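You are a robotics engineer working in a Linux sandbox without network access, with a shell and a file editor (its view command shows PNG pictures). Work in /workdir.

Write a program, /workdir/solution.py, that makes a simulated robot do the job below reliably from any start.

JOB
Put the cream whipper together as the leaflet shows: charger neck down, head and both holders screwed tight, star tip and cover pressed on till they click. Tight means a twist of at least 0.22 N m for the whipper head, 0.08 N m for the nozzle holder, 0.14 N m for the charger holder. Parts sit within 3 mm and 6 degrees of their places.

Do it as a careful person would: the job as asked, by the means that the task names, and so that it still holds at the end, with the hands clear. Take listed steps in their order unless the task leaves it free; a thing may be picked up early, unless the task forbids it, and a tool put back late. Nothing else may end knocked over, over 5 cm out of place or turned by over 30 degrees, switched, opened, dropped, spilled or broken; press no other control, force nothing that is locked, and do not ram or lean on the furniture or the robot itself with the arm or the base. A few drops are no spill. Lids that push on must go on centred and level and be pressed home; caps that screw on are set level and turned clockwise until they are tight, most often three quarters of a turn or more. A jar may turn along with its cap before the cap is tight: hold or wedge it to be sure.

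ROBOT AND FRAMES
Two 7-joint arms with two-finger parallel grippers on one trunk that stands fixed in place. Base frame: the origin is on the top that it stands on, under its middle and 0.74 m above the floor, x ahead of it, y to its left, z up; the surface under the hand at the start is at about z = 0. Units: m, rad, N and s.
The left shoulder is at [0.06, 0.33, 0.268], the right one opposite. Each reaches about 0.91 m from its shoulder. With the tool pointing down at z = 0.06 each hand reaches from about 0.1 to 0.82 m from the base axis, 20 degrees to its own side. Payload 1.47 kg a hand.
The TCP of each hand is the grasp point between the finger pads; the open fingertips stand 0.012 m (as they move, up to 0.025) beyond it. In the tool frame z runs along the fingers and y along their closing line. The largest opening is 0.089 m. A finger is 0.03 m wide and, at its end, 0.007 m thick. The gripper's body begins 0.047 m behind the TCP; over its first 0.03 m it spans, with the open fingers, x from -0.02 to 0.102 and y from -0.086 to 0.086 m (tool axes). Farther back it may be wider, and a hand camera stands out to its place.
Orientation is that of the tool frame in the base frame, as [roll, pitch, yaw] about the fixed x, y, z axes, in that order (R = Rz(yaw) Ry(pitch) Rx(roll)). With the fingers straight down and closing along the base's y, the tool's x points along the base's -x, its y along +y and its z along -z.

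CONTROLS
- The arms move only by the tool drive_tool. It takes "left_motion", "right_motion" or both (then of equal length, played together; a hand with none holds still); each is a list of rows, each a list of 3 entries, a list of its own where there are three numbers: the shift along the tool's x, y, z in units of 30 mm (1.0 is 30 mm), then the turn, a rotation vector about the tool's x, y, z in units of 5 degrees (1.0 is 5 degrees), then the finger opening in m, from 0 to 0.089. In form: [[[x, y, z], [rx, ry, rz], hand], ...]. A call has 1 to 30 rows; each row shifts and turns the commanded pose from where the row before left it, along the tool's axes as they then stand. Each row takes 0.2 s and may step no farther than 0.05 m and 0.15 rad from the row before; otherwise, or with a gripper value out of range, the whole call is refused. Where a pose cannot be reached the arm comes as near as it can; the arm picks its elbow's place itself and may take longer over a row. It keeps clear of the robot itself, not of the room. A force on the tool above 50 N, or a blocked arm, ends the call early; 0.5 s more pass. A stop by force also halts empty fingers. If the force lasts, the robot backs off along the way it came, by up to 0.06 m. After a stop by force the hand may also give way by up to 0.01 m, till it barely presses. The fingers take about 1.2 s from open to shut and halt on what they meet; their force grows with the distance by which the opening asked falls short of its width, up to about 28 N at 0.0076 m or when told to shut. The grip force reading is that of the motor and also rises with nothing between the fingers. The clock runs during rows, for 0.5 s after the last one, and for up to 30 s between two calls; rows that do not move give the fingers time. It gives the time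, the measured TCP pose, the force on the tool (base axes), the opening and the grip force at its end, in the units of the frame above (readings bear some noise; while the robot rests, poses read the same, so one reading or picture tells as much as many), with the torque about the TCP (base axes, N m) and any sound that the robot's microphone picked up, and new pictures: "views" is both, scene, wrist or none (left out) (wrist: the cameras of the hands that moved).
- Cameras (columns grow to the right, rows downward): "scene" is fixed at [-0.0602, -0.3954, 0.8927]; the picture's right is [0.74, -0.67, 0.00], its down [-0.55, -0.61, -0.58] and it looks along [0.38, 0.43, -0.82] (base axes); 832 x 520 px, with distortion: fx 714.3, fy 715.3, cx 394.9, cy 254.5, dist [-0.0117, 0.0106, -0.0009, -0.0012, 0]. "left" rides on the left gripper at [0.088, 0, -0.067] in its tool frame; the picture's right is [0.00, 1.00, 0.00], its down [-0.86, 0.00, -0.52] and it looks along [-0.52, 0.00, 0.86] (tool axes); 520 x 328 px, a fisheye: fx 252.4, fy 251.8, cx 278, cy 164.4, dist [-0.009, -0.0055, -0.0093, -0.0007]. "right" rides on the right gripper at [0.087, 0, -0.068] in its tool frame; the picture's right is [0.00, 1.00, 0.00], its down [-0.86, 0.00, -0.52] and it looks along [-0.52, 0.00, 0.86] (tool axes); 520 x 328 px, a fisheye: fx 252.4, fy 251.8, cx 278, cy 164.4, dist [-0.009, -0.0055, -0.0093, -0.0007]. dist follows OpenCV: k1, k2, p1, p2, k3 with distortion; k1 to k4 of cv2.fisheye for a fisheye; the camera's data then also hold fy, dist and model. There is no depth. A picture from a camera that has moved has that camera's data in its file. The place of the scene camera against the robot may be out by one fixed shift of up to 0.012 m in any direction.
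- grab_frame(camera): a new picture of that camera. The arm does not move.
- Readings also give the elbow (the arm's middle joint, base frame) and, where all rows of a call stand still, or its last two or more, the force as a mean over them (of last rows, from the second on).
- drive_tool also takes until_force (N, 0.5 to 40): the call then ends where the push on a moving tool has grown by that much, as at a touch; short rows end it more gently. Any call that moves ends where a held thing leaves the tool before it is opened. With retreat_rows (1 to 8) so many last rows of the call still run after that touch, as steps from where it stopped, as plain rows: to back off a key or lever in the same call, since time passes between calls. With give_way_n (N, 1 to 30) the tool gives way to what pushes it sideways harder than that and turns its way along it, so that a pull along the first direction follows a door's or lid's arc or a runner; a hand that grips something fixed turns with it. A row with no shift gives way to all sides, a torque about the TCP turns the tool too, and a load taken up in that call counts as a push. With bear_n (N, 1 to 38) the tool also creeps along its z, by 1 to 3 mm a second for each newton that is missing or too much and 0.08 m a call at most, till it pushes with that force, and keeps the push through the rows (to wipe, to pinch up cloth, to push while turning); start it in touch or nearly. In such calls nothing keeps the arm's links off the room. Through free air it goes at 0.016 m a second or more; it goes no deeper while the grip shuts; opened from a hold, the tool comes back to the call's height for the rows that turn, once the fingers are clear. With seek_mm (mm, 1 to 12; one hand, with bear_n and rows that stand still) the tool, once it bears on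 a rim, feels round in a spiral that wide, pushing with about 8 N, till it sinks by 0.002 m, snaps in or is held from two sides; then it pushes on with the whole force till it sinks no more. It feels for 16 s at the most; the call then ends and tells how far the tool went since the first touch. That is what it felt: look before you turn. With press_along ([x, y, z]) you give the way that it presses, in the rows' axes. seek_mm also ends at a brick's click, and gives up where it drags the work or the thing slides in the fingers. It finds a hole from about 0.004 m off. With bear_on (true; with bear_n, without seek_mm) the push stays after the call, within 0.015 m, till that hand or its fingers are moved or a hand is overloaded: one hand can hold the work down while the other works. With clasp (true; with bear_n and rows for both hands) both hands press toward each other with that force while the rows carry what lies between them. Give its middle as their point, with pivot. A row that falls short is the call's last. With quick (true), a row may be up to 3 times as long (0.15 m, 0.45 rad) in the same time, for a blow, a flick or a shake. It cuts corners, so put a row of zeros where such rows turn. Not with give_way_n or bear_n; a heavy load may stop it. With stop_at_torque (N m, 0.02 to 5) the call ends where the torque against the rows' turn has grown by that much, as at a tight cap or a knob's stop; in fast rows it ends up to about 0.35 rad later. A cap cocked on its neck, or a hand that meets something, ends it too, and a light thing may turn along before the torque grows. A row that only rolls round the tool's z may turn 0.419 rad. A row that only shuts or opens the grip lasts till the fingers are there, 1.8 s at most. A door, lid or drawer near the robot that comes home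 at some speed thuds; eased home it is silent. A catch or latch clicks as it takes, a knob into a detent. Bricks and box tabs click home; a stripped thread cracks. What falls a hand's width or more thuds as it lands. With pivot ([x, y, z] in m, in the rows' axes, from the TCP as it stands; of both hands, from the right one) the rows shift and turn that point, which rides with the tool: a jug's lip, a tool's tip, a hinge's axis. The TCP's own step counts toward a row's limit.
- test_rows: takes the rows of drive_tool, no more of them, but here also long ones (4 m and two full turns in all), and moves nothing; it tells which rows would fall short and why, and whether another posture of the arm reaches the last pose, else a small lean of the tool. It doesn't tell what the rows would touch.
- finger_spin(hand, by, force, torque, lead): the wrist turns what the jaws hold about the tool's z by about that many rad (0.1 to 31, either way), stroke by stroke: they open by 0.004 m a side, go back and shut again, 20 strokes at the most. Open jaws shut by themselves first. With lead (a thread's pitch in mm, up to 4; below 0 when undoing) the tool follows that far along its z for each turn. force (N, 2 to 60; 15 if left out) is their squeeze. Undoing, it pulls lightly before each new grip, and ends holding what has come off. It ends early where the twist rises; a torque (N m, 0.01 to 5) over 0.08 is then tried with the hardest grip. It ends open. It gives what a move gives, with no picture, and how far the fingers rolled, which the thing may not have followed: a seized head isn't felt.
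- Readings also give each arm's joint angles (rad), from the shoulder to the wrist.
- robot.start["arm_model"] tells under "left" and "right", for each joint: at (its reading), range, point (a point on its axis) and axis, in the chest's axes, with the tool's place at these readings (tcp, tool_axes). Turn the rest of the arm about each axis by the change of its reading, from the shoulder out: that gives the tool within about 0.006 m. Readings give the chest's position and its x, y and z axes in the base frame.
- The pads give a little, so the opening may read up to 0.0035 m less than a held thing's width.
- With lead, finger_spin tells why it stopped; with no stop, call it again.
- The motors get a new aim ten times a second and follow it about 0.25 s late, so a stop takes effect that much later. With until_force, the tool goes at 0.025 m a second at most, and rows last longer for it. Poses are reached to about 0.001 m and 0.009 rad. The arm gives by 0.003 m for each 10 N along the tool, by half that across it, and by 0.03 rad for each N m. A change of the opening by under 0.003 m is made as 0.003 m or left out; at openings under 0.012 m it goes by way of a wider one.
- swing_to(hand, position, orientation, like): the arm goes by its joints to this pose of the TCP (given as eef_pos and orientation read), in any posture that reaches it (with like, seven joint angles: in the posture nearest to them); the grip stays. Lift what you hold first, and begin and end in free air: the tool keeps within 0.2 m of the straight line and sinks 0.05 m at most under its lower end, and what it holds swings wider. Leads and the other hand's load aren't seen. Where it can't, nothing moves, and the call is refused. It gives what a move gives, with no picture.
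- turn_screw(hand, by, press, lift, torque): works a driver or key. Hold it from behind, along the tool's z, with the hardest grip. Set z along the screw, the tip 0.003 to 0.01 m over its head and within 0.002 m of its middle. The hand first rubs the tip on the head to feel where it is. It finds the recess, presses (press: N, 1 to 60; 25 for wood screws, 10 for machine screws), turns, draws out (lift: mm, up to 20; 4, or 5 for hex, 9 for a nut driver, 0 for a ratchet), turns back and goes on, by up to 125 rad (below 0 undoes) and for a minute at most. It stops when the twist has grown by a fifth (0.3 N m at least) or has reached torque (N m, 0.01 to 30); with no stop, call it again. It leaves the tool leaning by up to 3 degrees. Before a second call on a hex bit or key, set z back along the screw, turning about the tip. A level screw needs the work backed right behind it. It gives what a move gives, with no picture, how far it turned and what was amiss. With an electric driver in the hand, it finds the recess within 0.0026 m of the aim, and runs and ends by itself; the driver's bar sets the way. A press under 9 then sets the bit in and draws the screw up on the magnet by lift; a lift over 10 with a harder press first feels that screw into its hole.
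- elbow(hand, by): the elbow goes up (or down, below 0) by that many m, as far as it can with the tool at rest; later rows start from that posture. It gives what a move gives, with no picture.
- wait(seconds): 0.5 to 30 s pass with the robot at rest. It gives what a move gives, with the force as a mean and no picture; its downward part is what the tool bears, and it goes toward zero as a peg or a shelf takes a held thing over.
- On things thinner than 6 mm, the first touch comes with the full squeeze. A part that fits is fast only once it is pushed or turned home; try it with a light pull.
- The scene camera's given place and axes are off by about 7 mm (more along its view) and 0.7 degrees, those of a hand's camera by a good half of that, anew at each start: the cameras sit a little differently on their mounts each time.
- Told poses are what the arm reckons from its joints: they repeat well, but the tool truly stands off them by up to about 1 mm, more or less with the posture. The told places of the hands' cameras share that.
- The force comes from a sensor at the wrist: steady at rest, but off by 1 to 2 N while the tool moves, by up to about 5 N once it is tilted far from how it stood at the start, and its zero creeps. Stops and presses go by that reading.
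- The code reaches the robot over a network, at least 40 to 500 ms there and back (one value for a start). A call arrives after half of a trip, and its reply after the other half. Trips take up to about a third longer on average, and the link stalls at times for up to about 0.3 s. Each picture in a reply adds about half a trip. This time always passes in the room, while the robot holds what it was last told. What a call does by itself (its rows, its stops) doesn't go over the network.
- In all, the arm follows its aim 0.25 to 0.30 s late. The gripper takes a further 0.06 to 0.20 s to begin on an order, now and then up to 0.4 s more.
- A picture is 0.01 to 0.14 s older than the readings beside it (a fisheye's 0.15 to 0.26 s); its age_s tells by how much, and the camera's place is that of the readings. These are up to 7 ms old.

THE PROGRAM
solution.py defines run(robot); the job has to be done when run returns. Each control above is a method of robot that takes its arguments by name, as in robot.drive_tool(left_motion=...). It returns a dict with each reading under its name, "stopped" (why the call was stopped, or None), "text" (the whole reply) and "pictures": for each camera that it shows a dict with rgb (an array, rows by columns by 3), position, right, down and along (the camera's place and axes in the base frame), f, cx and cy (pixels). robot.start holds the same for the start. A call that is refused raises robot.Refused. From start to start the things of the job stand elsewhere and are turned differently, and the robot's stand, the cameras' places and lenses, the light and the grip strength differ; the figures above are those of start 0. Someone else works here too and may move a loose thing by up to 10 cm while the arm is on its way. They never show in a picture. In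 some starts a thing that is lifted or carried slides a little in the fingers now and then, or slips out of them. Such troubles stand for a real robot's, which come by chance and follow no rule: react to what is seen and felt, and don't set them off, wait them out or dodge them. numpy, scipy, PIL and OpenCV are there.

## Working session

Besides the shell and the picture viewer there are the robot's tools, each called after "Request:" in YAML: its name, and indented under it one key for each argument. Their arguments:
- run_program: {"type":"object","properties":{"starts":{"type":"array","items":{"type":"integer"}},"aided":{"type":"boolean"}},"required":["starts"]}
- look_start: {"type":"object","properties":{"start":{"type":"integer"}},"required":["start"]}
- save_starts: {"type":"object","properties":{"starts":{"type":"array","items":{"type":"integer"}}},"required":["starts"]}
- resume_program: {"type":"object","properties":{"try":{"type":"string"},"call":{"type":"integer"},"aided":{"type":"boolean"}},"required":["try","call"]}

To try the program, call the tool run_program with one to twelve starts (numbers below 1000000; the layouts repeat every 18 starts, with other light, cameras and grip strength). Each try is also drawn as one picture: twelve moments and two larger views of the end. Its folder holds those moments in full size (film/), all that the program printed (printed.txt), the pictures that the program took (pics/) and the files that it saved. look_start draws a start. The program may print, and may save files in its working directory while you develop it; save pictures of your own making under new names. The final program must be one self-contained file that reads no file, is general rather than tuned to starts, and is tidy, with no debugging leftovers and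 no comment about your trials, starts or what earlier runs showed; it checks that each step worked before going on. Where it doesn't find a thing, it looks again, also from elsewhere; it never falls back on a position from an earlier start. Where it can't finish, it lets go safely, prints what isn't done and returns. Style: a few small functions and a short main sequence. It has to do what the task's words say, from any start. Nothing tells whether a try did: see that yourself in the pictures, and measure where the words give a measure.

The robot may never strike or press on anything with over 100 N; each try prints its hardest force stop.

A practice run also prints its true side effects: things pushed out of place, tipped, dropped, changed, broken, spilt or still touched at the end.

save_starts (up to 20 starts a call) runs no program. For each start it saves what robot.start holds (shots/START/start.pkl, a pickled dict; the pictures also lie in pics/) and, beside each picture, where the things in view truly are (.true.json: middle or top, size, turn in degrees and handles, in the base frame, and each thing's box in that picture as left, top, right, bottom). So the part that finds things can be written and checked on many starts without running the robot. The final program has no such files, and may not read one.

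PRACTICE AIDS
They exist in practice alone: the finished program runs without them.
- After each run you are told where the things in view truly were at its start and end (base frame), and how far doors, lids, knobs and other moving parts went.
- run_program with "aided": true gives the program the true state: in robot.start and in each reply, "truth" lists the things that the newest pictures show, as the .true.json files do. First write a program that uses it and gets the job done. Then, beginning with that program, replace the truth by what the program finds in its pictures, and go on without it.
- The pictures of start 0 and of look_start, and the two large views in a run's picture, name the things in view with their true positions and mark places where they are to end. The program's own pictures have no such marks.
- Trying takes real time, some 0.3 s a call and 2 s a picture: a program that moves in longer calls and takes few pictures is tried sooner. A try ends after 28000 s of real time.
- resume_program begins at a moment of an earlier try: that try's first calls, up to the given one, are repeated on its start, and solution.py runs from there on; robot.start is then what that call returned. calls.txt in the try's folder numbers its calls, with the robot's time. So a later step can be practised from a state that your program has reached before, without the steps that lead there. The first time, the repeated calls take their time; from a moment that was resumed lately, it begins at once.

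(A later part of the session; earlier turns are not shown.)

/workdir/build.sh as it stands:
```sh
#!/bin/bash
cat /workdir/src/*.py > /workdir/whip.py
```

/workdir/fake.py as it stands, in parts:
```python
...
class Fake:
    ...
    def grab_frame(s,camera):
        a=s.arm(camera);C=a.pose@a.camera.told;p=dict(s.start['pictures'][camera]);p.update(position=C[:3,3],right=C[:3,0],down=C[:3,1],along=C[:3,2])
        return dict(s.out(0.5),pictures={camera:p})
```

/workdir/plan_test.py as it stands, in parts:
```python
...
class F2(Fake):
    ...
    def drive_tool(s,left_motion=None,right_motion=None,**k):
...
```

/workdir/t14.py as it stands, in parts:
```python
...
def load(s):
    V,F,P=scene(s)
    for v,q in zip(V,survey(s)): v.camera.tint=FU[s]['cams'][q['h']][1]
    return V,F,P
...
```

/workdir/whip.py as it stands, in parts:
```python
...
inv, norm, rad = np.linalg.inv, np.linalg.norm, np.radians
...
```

View /workdir/v/s2.png

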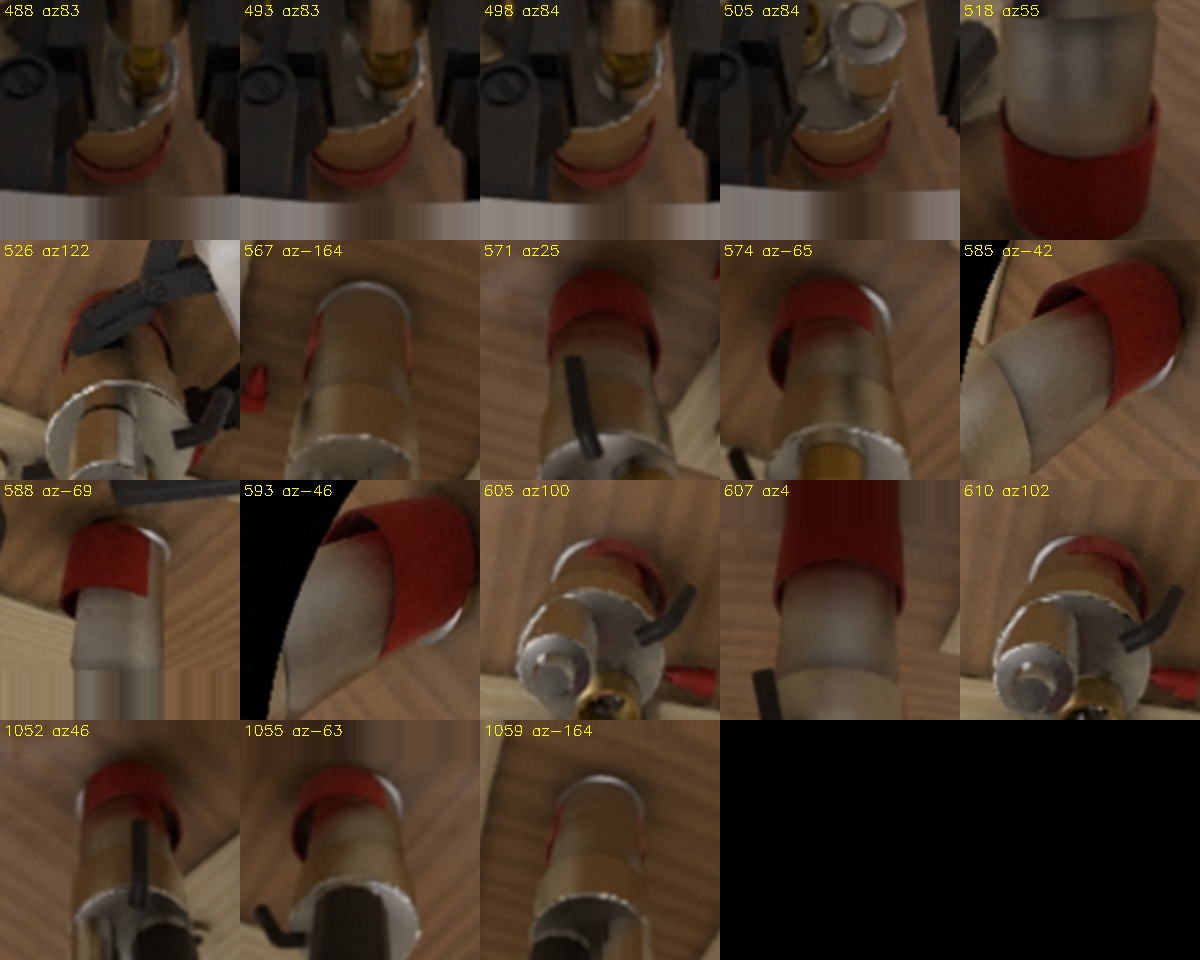

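```bash
cd /workdir && python - <<'EOF'
import pickle,glob,sys,warnings
warnings.simplefilter('ignore')
sys.path.insert(0,'/workdir')
from whip import *
for run in sorted(glob.glob('runs/0*')):
    last=None;out=[]
    for f in sorted(glob.glob(run+'/lu*.pkl')):
        try: d=pickle.load(open(f,'rb'))
        except Exception as e: continue
        t=d['truth']
        if 'grip sleeve' not in t or d['load'][0]=='sleeve': continue
        o=(np.array(t['grip sleeve']['centre'])-t['whipper bottle']['centre'])*1e3
        if norm(o[:2])>2.5 and not out: out=[f[-8:-4],d['load'][0],o.round(),last]
        last=d['load'][0]
    if out: print(run,out)
print(len(glob.glob('runs/0*')))
EOF
sed -n '524,560p' runs/050_start25/calls.txt | tr '\n' ';'; grep -h "^  #[0-9]* .* wind_on" runs/050_start*/calls_full.txt | grep -o 'Mz-[0-9.]* .*STOP\|Mz-0\.[1-9][0-9]*' | sort | uniq -c | head
```

```text
runs/046_start0 ['0475', 'piston', array([ -8.,   1., -25.]), 'head']
runs/046_start9 ['0493', 'piston', array([ -6.,   6., -25.]), 'head']
runs/050_start25 ['0608', 'charger', array([  8.,   1., -25.]), 'nozzle holder']
35
524 1044.7 s swing_to;525 1047.2 s swing_to;526 1048.7 s wait;527 1049.2 s grab_frame;528 1052.5 s drive_tool;529 1054.5 s drive_tool;530 1056.3 s drive_tool;531 1058.1 s drive_tool;532 1060.1 s drive_tool;533 1064.1 s drive_tool;534 1066.3 s drive_tool;535 1070.0 s drive_tool;536 1072.0 s drive_tool;537 1076.0 s drive_tool;538 1077.8 s drive_tool;539 1081.4 s drive_tool;540 1083.4 s drive_tool;541 1087.3 s drive_tool;542 1089.3 s drive_tool;543 1091.1 s drive_tool;544 1094.5 s drive_tool;545 1096.6 s drive_tool;546 1103.5 s drive_tool;547 1106.3 s drive_tool;548 1107.7 s drive_tool;549 1109.1 s drive_tool;550 1110.5 s drive_tool;551 1111.9 s drive_tool;552 1113.3 s drive_tool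;553 1114.7 s drive_tool;554 1116.5 s drive_tool;555 1117.7 s drive_tool;556 1119.5 s drive_tool;557 1120.9 s drive_tool;558 1124.1 s swing_to;559 1127.2 s swing_to;560 1128.9 s drive_tool;      7 Mz-0.100
      1 Mz-0.110
      1 Mz-0.120
      3 Mz-0.130
      5 Mz-0.140
      2 Mz-0.150
      1 Mz-0.160
      1 Mz-0.170
      1 Mz-0.180
      1 Mz-0.190
```

```bash
cd /workdir && cat > solution.py <<'EOF'
import numpy as np
def run(robot):
    def off(tag,r=None):
        t={t['name']:t for t in robot.grab_frame(camera='left')['truth']}
        t.update({t['name']:t for t in robot.grab_frame(camera='scene')['truth']})
        s,b=t.get('grip sleeve'),t.get('whipper bottle')
        print(tag,s and (s['centre'],s['tilt']),b and (b['centre'],b['tilt']),r and (r['right_ft_torque'],r['left_ft_torque'],r['left_ft_force'],r['right_joint angles'][6],r['stopped'] and r['stopped'][:40]))
    off('start',robot.start)
    off('stop',robot.drive_tool(right_motion=[[[0,0,0],[0,0,0.9916],0.0]]*23,bear_n=3,stop_at_torque=0.1))
    for k in range(6): off('creep',robot.drive_tool(right_motion=[[[0,0,0],[0,0,0.2],0.0]]*2))
    off('open',robot.drive_tool(right_motion=[[[0,0,0],[0,0,0],0.0404]]*2))
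    off('rise',robot.drive_tool(right_motion=[[[0,0,-0.5],[0,0,0],0.0404]]*2))
    off('let go',robot.drive_tool(left_motion=[[[0,0,0],[0,0,0],0.07]]*2))
    off('back',robot.drive_tool(left_motion=[[[0,0,-0.67],[0,0,0],0.07]]*3))
EOF
```

```text
(no output)
```

Request:
resume_program:
  try: "050_start25"
  call: 546
  aided: true

```text
start 25: the program ran to its end; ended at 1138 s after 35 calls; force stops 0; side effects: none; picture: runs/051_start25/film.png
truly, at the start (base frame, m): whipper bottle middle [0.33, 0.006, 0.059], turned -104.0 degrees; grip sleeve middle [0.246, 0.154, 0.03], turned 93.0 degrees; measuring tube middle [0.252, 0.296, 0.034], turned 58.0 degrees; gasket middle [0.436, 0.28, 0.022], turned 90.0 degrees; valve piston middle [0.319, -0.249, 0.028], turned 71.0 degrees; cream charger middle [0.387, -0.165, 0.042], turned -147.0 degrees; whipper head middle [0.356, 0.255, 0.038], turned 21.0 degrees; nozzle holder middle [0.317, -0.302, 0.011], turned 33.0 degrees; charger holder middle [0.344, -0.093, 0.024], turned -51.0 degrees; star tip middle [0.398, -0.049, 0.008], turned -97.0 degrees; tip cover middle [0.257, -0.154, 0.019], turned 39.0 degrees; drying board middle [0.381, 0.23, 0.012], turned -90.0 degrees; drying board middle [0.372, -0.17, 0.019], turned -90.0 degrees; leaflet middle [0.63, 0.03, 0.133], turned -90.0 degrees
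truly, at the end (base frame, m): whipper bottle middle [0.327, 0.005, 0.059], turned -105.0 degrees; grip sleeve middle [0.335, 0.006, 0.034], turned 44.0 degrees; cream charger middle [0.387, -0.165, 0.042], turned -147.0 degrees; whipper head middle [0.336, 0.011, 0.135], turned -52.0 degrees; nozzle holder middle [0.317, 0.019, 0.173], turned -146.0 degrees; charger holder middle [0.344, -0.093, 0.024], turned -51.0 degrees; star tip middle [0.398, -0.049, 0.008], turned -97.0 degrees; tip cover middle [0.257, -0.154, 0.019], turned 39.0 degrees; drying board middle [0.381, 0.23, 0.012], turned -90.0 degrees; drying board middle [0.372, -0.17, 0.019], turned -90.0 degrees; leaflet middle [0.63, 0.03, 0.133], turned -90.0 degrees
start ([0.336, 0.006, 0.034], 0) ([0.328, 0.005, 0.059], 0) ([-0.3, 0.02, -0.01], [-0.12, -0.15, -0.13], [-0.6, 2.5, 0.8], 0.609, None)
stop ([0.336, 0.006, 0.034], 0) ([0.327, 0.005, 0.059], 0) ([-0.24, 0.1, -0.12], [-0.02, -0.01, 0.02], [-0.3, 0.5, 0.1], 1.11, 'stopped in row 7 (right hand): the torqu')
creep ([0.336, 0.006, 0.034], 0) ([0.327, 0.005, 0.059], 0) ([-0.2, 0.15, 0.08], [-0.03, 0.02, -0.17], [0.2, -0.1, 0.1], 1.138, None)
creep ([0.336, 0.006, 0.034], 0) ([0.327, 0.005, 0.059], 0) ([-0.22, 0.16, 0.08], [-0.03, 0.02, -0.19], [0.3, -0.2, 0.1], 1.169, None)
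creep ([0.336, 0.006, 0.034], 0) ([0.327, 0.005, 0.059], 0) ([-0.19, 0.14, 0.1], [0.0, -0.02, -0.2], [0.3, -0.3, 0.0], 1.204, None)
creep ([0.336, 0.006, 0.034], 0) ([0.327, 0.005, 0.059], 0) ([-0.13, 0.13, 0.11], [-0.02, 0.02, -0.2], [0.2, -0.3, -0.1], 1.237, None)
creep ([0.336, 0.006, 0.034], 0) ([0.327, 0.005, 0.059], 0) ([-0.13, 0.16, 0.11], [-0.04, 0.03, -0.22], [0.2, -0.2, -0.1], 1.274, None)
creep ([0.336, 0.006, 0.034], 0) ([0.327, 0.005, 0.059], 0) ([-0.14, 0.14, 0.11], [-0.02, 0.0, -0.24], [0.3, -0.1, 0.0], 1.306, None)
open ([0.336, 0.006, 0.034], 0) ([0.327, 0.005, 0.059], 0) ([-0.19, 0.1, -0.03], [-0.03, 0.07, -0.04], [0.8, -0.1, 0.0], 1.316, None)
rise ([0.336, 0.006, 0.034], 0) ([0.327, 0.005, 0.059], 0) ([-0.19, 0.06, -0.04], [-0.04, 0.07, -0.09], [0.5, -0.7, 0.1], 1.302, None)
let go ([0.335, 0.006, 0.034], 0) ([0.327, 0.005, 0.059], 0) ([-0.18, 0.08, -0.03], [-0.07, 0.04, -0.04], [0.3, 0.0, -0.5], 1.302, None)
back ([0.335, 0.006, 0.034], 0) ([0.327, 0.005, 0.059], 0) ([-0.23, 0.08, -0.04], [-0.05, 0.03, -0.12], [0.6, -0.4, -0.3], 1.302, None)
```

```bash
cd /workdir && ls && ./build.sh && wc -l whip.py && cat src/g_steps.py
```

```text
__pycache__
armdef.py
build.sh
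cal0.py
cam0.pkl
col.pkl
col.py
covfeat.py
covset.pkl
covset.py
data.py
dev.py
devrun.py
ex1.py
ex2.py
exp.py
fake.py
found.pkl
furn.pkl
geo.py
gt.pkl
gt.py
gt0.pkl
kin.py
lg.sh
lib0.py
o1.txt
o2.txt
pics
plan_test.py
probe1.py
prof.json
prof.py
rec.py
runs
shots
solution.py
src
src_ctx4
src_ctx5
src_ctx6
src_ctx7
src_ctx8
src_ctx9
start0
stub.py
sub.py
survey_exp.py
t1.py
t10.py
t11.py
t12.py
t13.py
t14.py
t15.py
t16.py
t17.py
t18.py
t19.py
t2.py
t20.py
t21.py
t22.py
t23.py
t24.py
t25.py
t3.py
t30.py
t31.py
t32.py
t33.py
t34.py
t35.py
t4.py
t5.py
t6.py
t7.py
t8.py
t9.py
v
whip.py
xcell.py
1803 whip.py


# ---------------------------------------------------------------- the steps

# In the whipper's frame, in mm: the part's axis, the height where it is let go and that of its seat.
# Then the twist that makes it tight, whether it clicks home, the opening of the fingers that press it,
# and the tilt that the pressing or screwing sets right.
Step = collections.namedtuple("Step", "name x rest seat twist clicks opening tilt", defaults=(0, False, 0, 0.21))
STEPS = [Step("sleeve", 0, 88, 11.7, opening=53.5),
         Step("measuring tube", 0, 82.6, 82.6),
         Step("gasket", 0, 132, 120, opening=36, tilt=0.42),
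         Step("head", 0, 113, 107, twist=0.22, tilt=0.31),
         Step("piston", NOZZLE_PORT, 140, 140),
         Step("nozzle holder", NOZZLE_PORT, 160, 154, twist=0.08, tilt=0.31),
         Step("charger", CHARGER_PORT, 140, 140),
         Step("charger holder", CHARGER_PORT, 153, 147, twist=0.14, tilt=0.31),
         Step("star tip", NOZZLE_PORT, 190.4, 184, clicks=True),
         Step("cover", NOZZLE_PORT, 197.5, 196, clicks=True)]
# How parts may come to rest askew: above the height where they are let go, in mm, and their tilt.
ASKEW = {"sleeve": [], "measuring tube": [], "head": [], "gasket": [(-6, 0.28)], "star tip": [(2, 0.17), (2, 0.4), (1, 0.6)]}
FREE_THREAD = rad(870)


def proud(cell, step):
    """By how many mm the part stands above its seat."""
    return cell.seats[step.name][2, 3] / MM - step.seat


def inspect(cell, step, views):
    """See whether the part sits on the whipper, and how high. If it is askew it counts as loose, if unseen as lost."""
    believed = cell.parts.get(step.name)
    cell.mount(step.name, None)
    whipper, slack = cell.whipper, FREE * [0.2, 0.2, 0.3, 0.15, 0.15, 0.3]
    poses = [mm(step.x, 0, z) for z in np.arange(step.seat, step.rest + 9, 4)]
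    poses += [mm(step.x, 0, step.rest + lift, turn(tilt * side)) for side in heading(rad(np.arange(0, 360, 45)))
              for lift, tilt in ASKEW.get(step.name, [(2, 0.17)])]
    starts = [PARTS[step.name].at(whipper.pose @ pose) for pose in poses] + [believed] * bool(believed)
    part = best_of([(fit(views, {part: slack}, cell.things, reaches=(5, 3, 2))[0] + 0.6 * part.axis[2], part) for part in starts])[1]
    score = fit(views, {part: slack, whipper: LEVEL * 0.2}, cell.furniture, reaches=(3, 2), drift=0.3 * MM)[0]
    if step.name == "head" and score > SEEN:
        cell.face(part.pose)
    (x, y, z), tilt = (inv(whipper.pose) @ part.pose)[:3, 3] / MM, norm(part.axis[:2])
    if score > SEEN + 0.02 and np.hypot(x - step.x, y) < 4 and z < step.rest + 5 and tilt < step.tilt:
        cell.mount(step.name, mm(step.x, 0, z + (step.name == "gasket") * 19 * tilt))
    else:
        note(cell, step.name, score, part)


def check(cell, step, views):
    inspect(cell, step, views)
    if step.name not in cell.seats:
        raise Trouble(f"the {step.name} does not sit right")


def register(arm, views):
    """Set the other hand's picture right by this hand's fingers, which it shows, and find the whipper in both pictures."""
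    side, fingers = views[1], Thing("fingers", arm.hand.solids[:8:4], arm.pose)
    fit([side], {fingers: 0 * FREE}, [*arm.carried, arm.cell.whipper], reaches=(8, 4, 2), drift=2 * MM)
    ray = unit(arm.carried[0].centre - side.eye)
    side.offset -= ray * (side.offset @ ray)
    sight(arm.cell, views, arm.cell.whipper, arm.carried)


def gauge(arm, views):
    """Set right how far the whipper is from the other hand's camera, which only this hand's picture tells."""
    def fitted(along):
        shift, pair = along * MM * unit((whipper.centre - views[1].eye) * [1, 1, 0]), [copy.copy(view) for view in views]
        thing, pair[1].offset = whipper.at(shifted(whipper.pose, shift)), views[1].offset + shift
        fit(pair, {thing: NUDGE}, arm.carried, reaches=(3, 2), drift=[0.1 * MM, 0.5 * MM])
        own, side = [(matches([view], thing, arm.carried) - 0.2).sum() for view in pair]
        return own + 0.5 * side - 0.05 * along ** 2, thing.pose, pair[1].offset

    whipper = arm.cell.whipper
    _, whipper.pose, views[1].offset = best_of(map(fitted, range(-6, 7, 2)))


def find_in_hand(arm, views):
    """The load where the pictures show it. It counts as sitting the way it was grasped, unless it has clearly slid or turned."""
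    def fitted(part, slack):
        fit(views, {part: slack}, arm.cell.things, reaches=(4, 2), axes=axes)
        return (matches(views, part, arm.cell.things) - 0.2).sum(), part

    axes, grip = axes_from(Z, arm.pose[:3, 1]), place(arm.pose, 0.015 * Z[None])[0]
    firm, slid = FREE * ([[0.3, 0.3, 0.3, 0.15, 0.1, 0.3]] * 2 if arm.load.name in SQUAT else
                         [[0.05, 0.07, 0.1, 0.005, 0.005, 0], [0.05, 0.2, 0.2, 0.15, 0.005, 0]])
    grasped, closing = fitted(arm.load.at(arm.pose @ arm.grasped), firm), axes[:, 0]
    best = best_of([grasped, fitted(arm.carried[0], slid)])
    for _ in range(4):
        part = best[1]
        slides = [*np.outer([3, 6, 10], [*part.axis * MM, 0, 0, 0]), *np.outer([0.1, 0.2, 0.35], [0, 0, 0, *closing]),
                  *np.outer([3, 6], [*np.cross(closing, part.axis) * MM, 0, 0, 0])]
        other = best_of([fitted(part.at(twisted(part.pose, sign * slide, grip)), slid) for slide in slides for sign in (1, -1)])
        if other[0] < 1.05 * best[0] + 1:
            break
        best = other
    part = best[1] if best[0] > 1.2 * grasped[0] + 4 else grasped[1]
    loose = {part: firm, arm.cell.whipper: NUDGE}
    if min(fit(views, loose, arm.cell.furniture, reaches=(3, 2), drift=[0.3 * MM, 0.5 * MM], axes=axes)) < SEEN - 0.12:
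        raise Trouble(f"the {arm.load.name} is not made out over the whipper")
    return part


def line_up(arm, step, height):
    """Bring the load upright over its place, with its lower end at that height. Returns the other camera's offset."""
    cell, offset = arm.cell, 0
    for tries in range(7):
        views = [arm.look(), arm.other.look(offset)]
        if not arm.holding:
            raise Trouble(f"the {step.name} slipped out of the fingers")
        if not tries:
            register(arm, views)
        gauge(arm, views)
        part, offset = find_in_hand(arm, views), views[1].offset
        arm.load = part.at(inv(arm.pose) @ part.pose)
        error = (cell.whipper.pose @ mm(step.x, 0, height))[:3, 3] - part.pose[:3, 3]
        if norm(error[:2]) < (0.5 + 0.15 * tries) * MM and abs(error[2]) < 3 * MM and part.axis[2] > np.cos(rad(1 + 0.4 * tries)):
            return offset
        goal = twisted(arm.pose, np.r_[error, np.cross(part.axis, Z)] * (1 if tries < 2 else 0.6), part.pose[:3, 3])
        if clearance(place(goal, arm.hand.surface), arm.obstacles()) < MM:
            break
        arm.line(goal)
    raise Trouble(f"the {step.name} cannot be lined up")


def lower(arm, step):
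    """Lower the load into its place, dabbing round about if it may have landed on a rim. Returns whether it went down."""
    def above():
        return (arm.carried[0].pose[2, 3] - arm.cell.whipper.pose[2, 3]) / MM - step.rest

    def dab(aside):
        if depths:
            arm.line(shifted(arm.pose, max(max(depths) + 1.5 - above(), 2.5) * MM * Z))
            arm.line(shifted(start, aside * MM + (arm.pose - start)[2, 3] * Z))
        for _ in range(2):
            arm.line(shifted(arm.pose, -(above() + 2) * MM * Z), step=1.5 * MM, until_force=3)
            if above() < 4.5:
                break
        return above()

    start, depths = arm.pose, []
    asides = [0 * Z, *1.4 * heading(rad([0, 180, 90, 270])), *2.6 * heading(rad([45, 225, 135, 315, 0, 180, 90, 270]))]
    for aside in asides:
        depths.append(dab(aside))
        if min(depths) < (1.3 if step.name in ("nozzle holder", "star tip") else 4.5) or min(depths) < min(max(depths) - 1.5, 4.5):
            break
    return min(depths) < 4.5 and (depths[-1] < min(depths) + 0.7 or dab(asides[np.argmin(depths)]) < 4.5)


def push(arm, most, enough):
    """Push straight down, giving way to side forces, till `enough` says so or the force is the most allowed; then ease off."""
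    def nudge(down):
        arm.drive([((force * [0.1, 0.1, 0] - down * Z) * MM @ arm.pose[:3, :3], 0 * Z)])
        return arm.reading("ft_force") - free

    free, force = arm.reading("ft_force"), 0 * Z
    for _ in range(60):
        if force[2] < most and not enough(force[2]):
            force = nudge(1.5)
    for _ in range(8):
        if force[2] > 2:
            force = nudge(-0.2 * force[2] - 0.2)


def awkwardness(cell):
    """For each heading of the head, how hard it is for the arm near the star tip to come at the nozzle from its free side."""
    arm = min(cell.arms, key=lambda arm: norm(arm.points[0] - cell.parts.get("star tip", cell.whipper).centre))
    tools = cell.whipper.pose @ SPINS @ mm(NOZZLE_PORT, 0, 200, turn(-rad(70) * Y) @ DOWN)
    strain = np.min([arm.reach(tools @ roll, [*cell.room, *cell.things])[1] for roll in SPINS[::12]], 0)
    return ndimage.uniform_filter1d(np.minimum(strain, 5), 5, mode="wrap")


def put_on(cell, step):
    """Fetch the part, line it up over its place, lower it and let go."""
    if step.name in cell.seats:
        return
    costs = awkwardness(cell) if step.name == "head" else 0
    arm = cell.loaded_arm or fetch(cell, step.name, cell.whipper.pose @ mm(step.x, 0, step.rest) @ SPINS)
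    below = norm(cell.whipper.surface[:, :2] - [step.x * MM, 0], axis=1) < arm.load.solids[0][0].radius + 4 * MM
    hover = cell.whipper.surface[below, 2].max() / MM + 7
    tools = cell.whipper.pose @ mm(step.x, 0, step.rest) @ SPINS @ inv(arm.load.pose)
    room = room_for(tools, arm.reading("opening") / MM, 7, cell.things, 3 * MM)
    arm.other.park()
    arm.go(shifted(tools, (hover + 15 - step.rest) * MM * Z), costs + np.where(room >= room.max() - MM, 0, np.inf), 3 * MM, tools)
    watch(arm, (cell.whipper.pose @ mm(step.x, 0, hover))[:3, 3])
    for _ in range(2):
        offset = line_up(arm, step, hover)
        if lower(arm, step):
            break
        arm.line(shifted(arm.pose, ((hover + 5) * MM - arm.carried[0].pose[2, 3]) * Z), step=0.008)
    else:
        arm.chances = 1
        raise Trouble(f"the {step.name} does not go down into its place")
    if step.name == "head":
        cell.face(arm.carried[0].pose)
    if step.clicks:
        push(arm, 15, lambda force: cell.clicked)
    release(arm)
    check(cell, step, [arm.look(), arm.other.look(offset)])


def roomy(arm, tools):
    """Which of the tool poses leave the fingers as much room about the whipper as any."""
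    room = room_for(tools, arm.opening / MM, 0, [arm.cell.whipper, arm.other.hand], 7 * MM)
    return room >= room.max() - 0.5 * MM


def come_over(arm, step, height, opening):
    """Bring the hand, pointing down, over the part. Returns the tool pose with the fingertips at that height on the part."""
    cell, holds = arm.cell, SPINS @ frame((height + fingertip(opening)) * Z, DOWN)
    tools = cell.piece(step.name).pose @ holds
    arm.rise()
    arm.grip(opening)
    above = shifted(tools, (cell.whipper.surface[:, 2].max() + 0.012 - cell.seats[step.name][2, 3] - height) * Z)
    costs = np.abs(arm.roll(arm.reach(above, arm.obstacles())[0]) + WRIST - np.pi / 2)
    chosen = arm.go(above, np.where(roomy(arm, tools), costs, np.inf), 4 * MM, tools)
    sight(cell, [arm.look()], cell.whipper)
    return cell.piece(step.name).pose @ holds[chosen]


def press_home(cell, step):
    """Press the part down with the fingertips if it has not gone home by itself."""
    if proud(cell, step) < 2.5 and (cell.clicked or not step.clicks):
        return
    cell.park()
    arm, top = cell.nearest_arm(cell.whipper.centre), PARTS[step.name].solids[0][0].height
    descend(arm, come_over(arm, step, top + 4 * MM, step.opening * MM), step.name)
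    home = cell.whipper.pose[2, 3] + (step.seat + 1.5) * MM + top + fingertip(step.opening * MM)
    push(arm, 37, lambda force: cell.clicked if step.clicks else force > 10 and arm.pose[2, 3] < home)
    arm.rise()
    check(cell, step, look_round(cell, cell.piece(step.name)))
    if proud(cell, step) > 2.5 or step.clicks and not cell.clicked:
        raise Trouble(f"the {step.name} has not gone home")


@contextlib.contextmanager
def bottle_held(cell):
    """One hand holds the bottle from the side, between sleeve and shoulder. Gives the other arm."""
    holds = mm(0, 0, 82, turn(rad(np.arange(0, 360, 5))[:, None] * Z) @ turn(rad(90.5) * Y) @ DOWN) @ frame(-0.015 * Z)
    things, back = [*cell.room, *cell.things], frame(-0.06 * Z)
    tools = cell.whipper.pose @ holds
    room = np.min([clearance(place(tools @ frame(-way * Z), gripper(70).surface), things) for way in (0, 0.03, 0.06)], 0)
    above, costs = frame(cell.whipper.pose[:3, 3] + 0.17 * Z, DOWN)[None], []
    for arm in cell.arms:
        worker = arm.other.body(arm.other.reach(above, things)[0][0])
        postures, strain = arm.reach(tools @ back, things, tools)
        gap = clearance(arm.links(postures)[:, 8:31], [worker], 0.16)
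        costs.append(np.where((room > 5 * MM) & (gap > 0.07), strain + 30 * (0.16 - gap), np.inf))
    side = np.min(costs, 1).argmin()
    arm = cell.arms[side]
    cell.park()
    arm.grip(0.07)
    hold = holds[arm.go(tools @ back, costs[side], 4 * MM, tools)]
    sight(cell, [arm.look()], cell.whipper)
    tool = cell.whipper.pose @ hold
    try:
        arm.line(tool @ back)
        descend(arm, tool, "bottle")
        arm.grip(0.044)
        if not arm.holding:
            raise Trouble("the fingers did not close on the bottle")
        yield arm.other
    except Trouble:
        arm.barred.append(arm.posture)
        raise
    finally:
        arm.grip(0.07)
        arm.line(tool @ back)


def rolls(angle, most):
    """Rows that turn the tool about its axis."""
    count = int(abs(angle) / most) + 1
    return [(0 * Z, angle / count * Z)] * count


def creep(arm, tight, zero):
    """Turn on in small steps while the twist stays up. Returns whether it has got well beyond `tight`."""
    twists = []
    while arm.roll(arm.posture) < WRIST + 0.3 and len(twists) < 25 and (len(twists) < 5 or np.mean(twists[-3:]) > 0.075):
        arm.drive([(0 * Z, rad(1) * Z)] * 2)
        twists.append(arm.reading("ft_torque")[2] - zero)
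        if len(twists) > 1 and np.mean(twists[-3:]) > tight * (1.7 if len(twists) < 16 else 1.35):
            return True
    return False


def wind_on(arm, tight, zero):
    """Turn the grip clockwise as far as the wrist goes, briskly only while the thread's end is far. Returns whether it is tight."""
    cell = arm.cell
    for _ in range(6):
        way = WRIST - arm.roll(arm.posture)
        if way < 0.2:
            break
        brisk = cell.free_thread > 0.4
        way = min(way, cell.free_thread if brisk else 2.5)
        cell.free_thread -= way
        if (arm.drive(rolls(way, 0.4 if brisk else rad(5)), bear_n=3, stop_at_torque=0.1 + 0.05 * brisk)
                or arm.reading("ft_torque")[2] - zero > 0.09):
            cell.free_thread = 0
            if creep(arm, tight, zero):
                return True
    return False


def stroke(arm, step):
    """Grip the part, turn it on and let go. Returns whether it is tight."""
    cell, zero, before, opening = arm.cell, arm.reading("ft_torque")[2], arm.pose, arm.opening
    try:
        arm.grip(0)
        if not arm.holding:
            raise Trouble(f"the {step.name} is not between the fingers")
        return wind_on(arm, step.twist, zero)
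    finally:
        part = arm.pose @ inv(before) @ cell.piece(step.name).pose
        cell.mount(step.name, mm(step.x, 0, max((part[2, 3] - cell.whipper.pose[2, 3]) / MM, step.seat)))
        if step.name == "head":
            cell.face(part)
        arm.grip(opening)


def wind_back(arm, step):
    """Turn the open hand back as far as there is room for the fingers, lifting them over the head's lever."""
    angles = np.arange(-WRIST - arm.roll(arm.posture), 0.2, rad(10))
    tools = arm.pose @ frame(axes=turn(angles[:, None] * Z))
    chosen, lift = roomy(arm, tools).argmax(), [(-0.028 * Z, 0 * Z), (0 * Z, 0 * Z)] * (step.name == "head")
    arm.drive(lift + rolls(angles[chosen], 0.4))
    if lift:
        descend(arm, tools[chosen], step.name)


def screw_tight(cell, step):
    """Screw the part down, stroke by stroke, while the other hand holds the bottle. A first grip sets it upright."""
    width, _, _, top = bands(step.name)[0]
    with bottle_held(cell) as arm:
        descend(arm, come_over(arm, step, top - 0.01, width + 0.018), step.name)
        arm.grip(0)
        arm.grip(width + 0.018)
        for _ in range(8):
            wind_back(arm, step)
            if tight := stroke(arm, step):
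                break
        arm.rise()
    cell.park()
    check(cell, step, look_round(cell, cell.piece(step.name)))
    if not tight or proud(cell, step) > 2.5:
        raise Trouble(f"the {step.name} is not screwed home")


def take_stock(cell, step):
    """After trouble: get the hands clear, and see where the whipper is and whether the part is on it."""
    for arm in cell.arms:
        if not arm.holding:
            arm.load = None
        arm.rise()
    cell.park()
    views = locate(cell, "bottle")
    if arm := cell.loaded_arm:
        arm.chances -= 1
        if arm.chances < 1:
            put_down(arm)
    elif step.name not in cell.parts or cell.parts[step.name].pose[2, 3] > 0.08:
        inspect(cell, step, views)


def fit_part(cell, step):
    """Do one step of the leaflet, trying again if it goes wrong."""
    cell.clicked, cell.free_thread = False, FREE_THREAD
    for arm in cell.arms:
        arm.barred = []
    for tries in cell.attempts(8):
        try:
            if tries:
                take_stock(cell, step)
            put_on(cell, step)
            (screw_tight if step.twist else press_home)(cell, step)
            return cell.mount(step.name, mm(step.x, 0, step.seat))
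        except Trouble as trouble:
            print(f"Trouble with the {step.name}: {trouble}.")
    raise Trouble(f"the {step.name} could not be fitted")


def get_bearings(cell):
    """Find the furniture and the parts, and have a close look at the bottle."""
    for tries in range(3):
        with contextlib.suppress(Trouble):
            survey(cell, again=tries > 0)
            return locate(cell, "bottle")
    raise Trouble("the work place is not made out")


def clear_hands(cell):
    for arm in cell.arms:
        with contextlib.suppress(Trouble):
            if arm.load and arm.holding:
                put_down(arm)
    for arm in [*sorted(cell.arms, key=lambda arm: -arm.pose[2, 3])] * 2:
        with contextlib.suppress(Trouble):
            arm.park()


def run(robot):
    cell, left_to_do = Cell(robot), list(STEPS)
    try:
        get_bearings(cell)
        while left_to_do:
            fit_part(cell, left_to_do[0])
            left_to_do.pop(0)
        print("The whipper is put together.")
    except Trouble as trouble:
        print(f"Stopped, since {trouble}. Not fitted: {', '.join(step.name for step in left_to_do)}.")
    clear_hands(cell)
```

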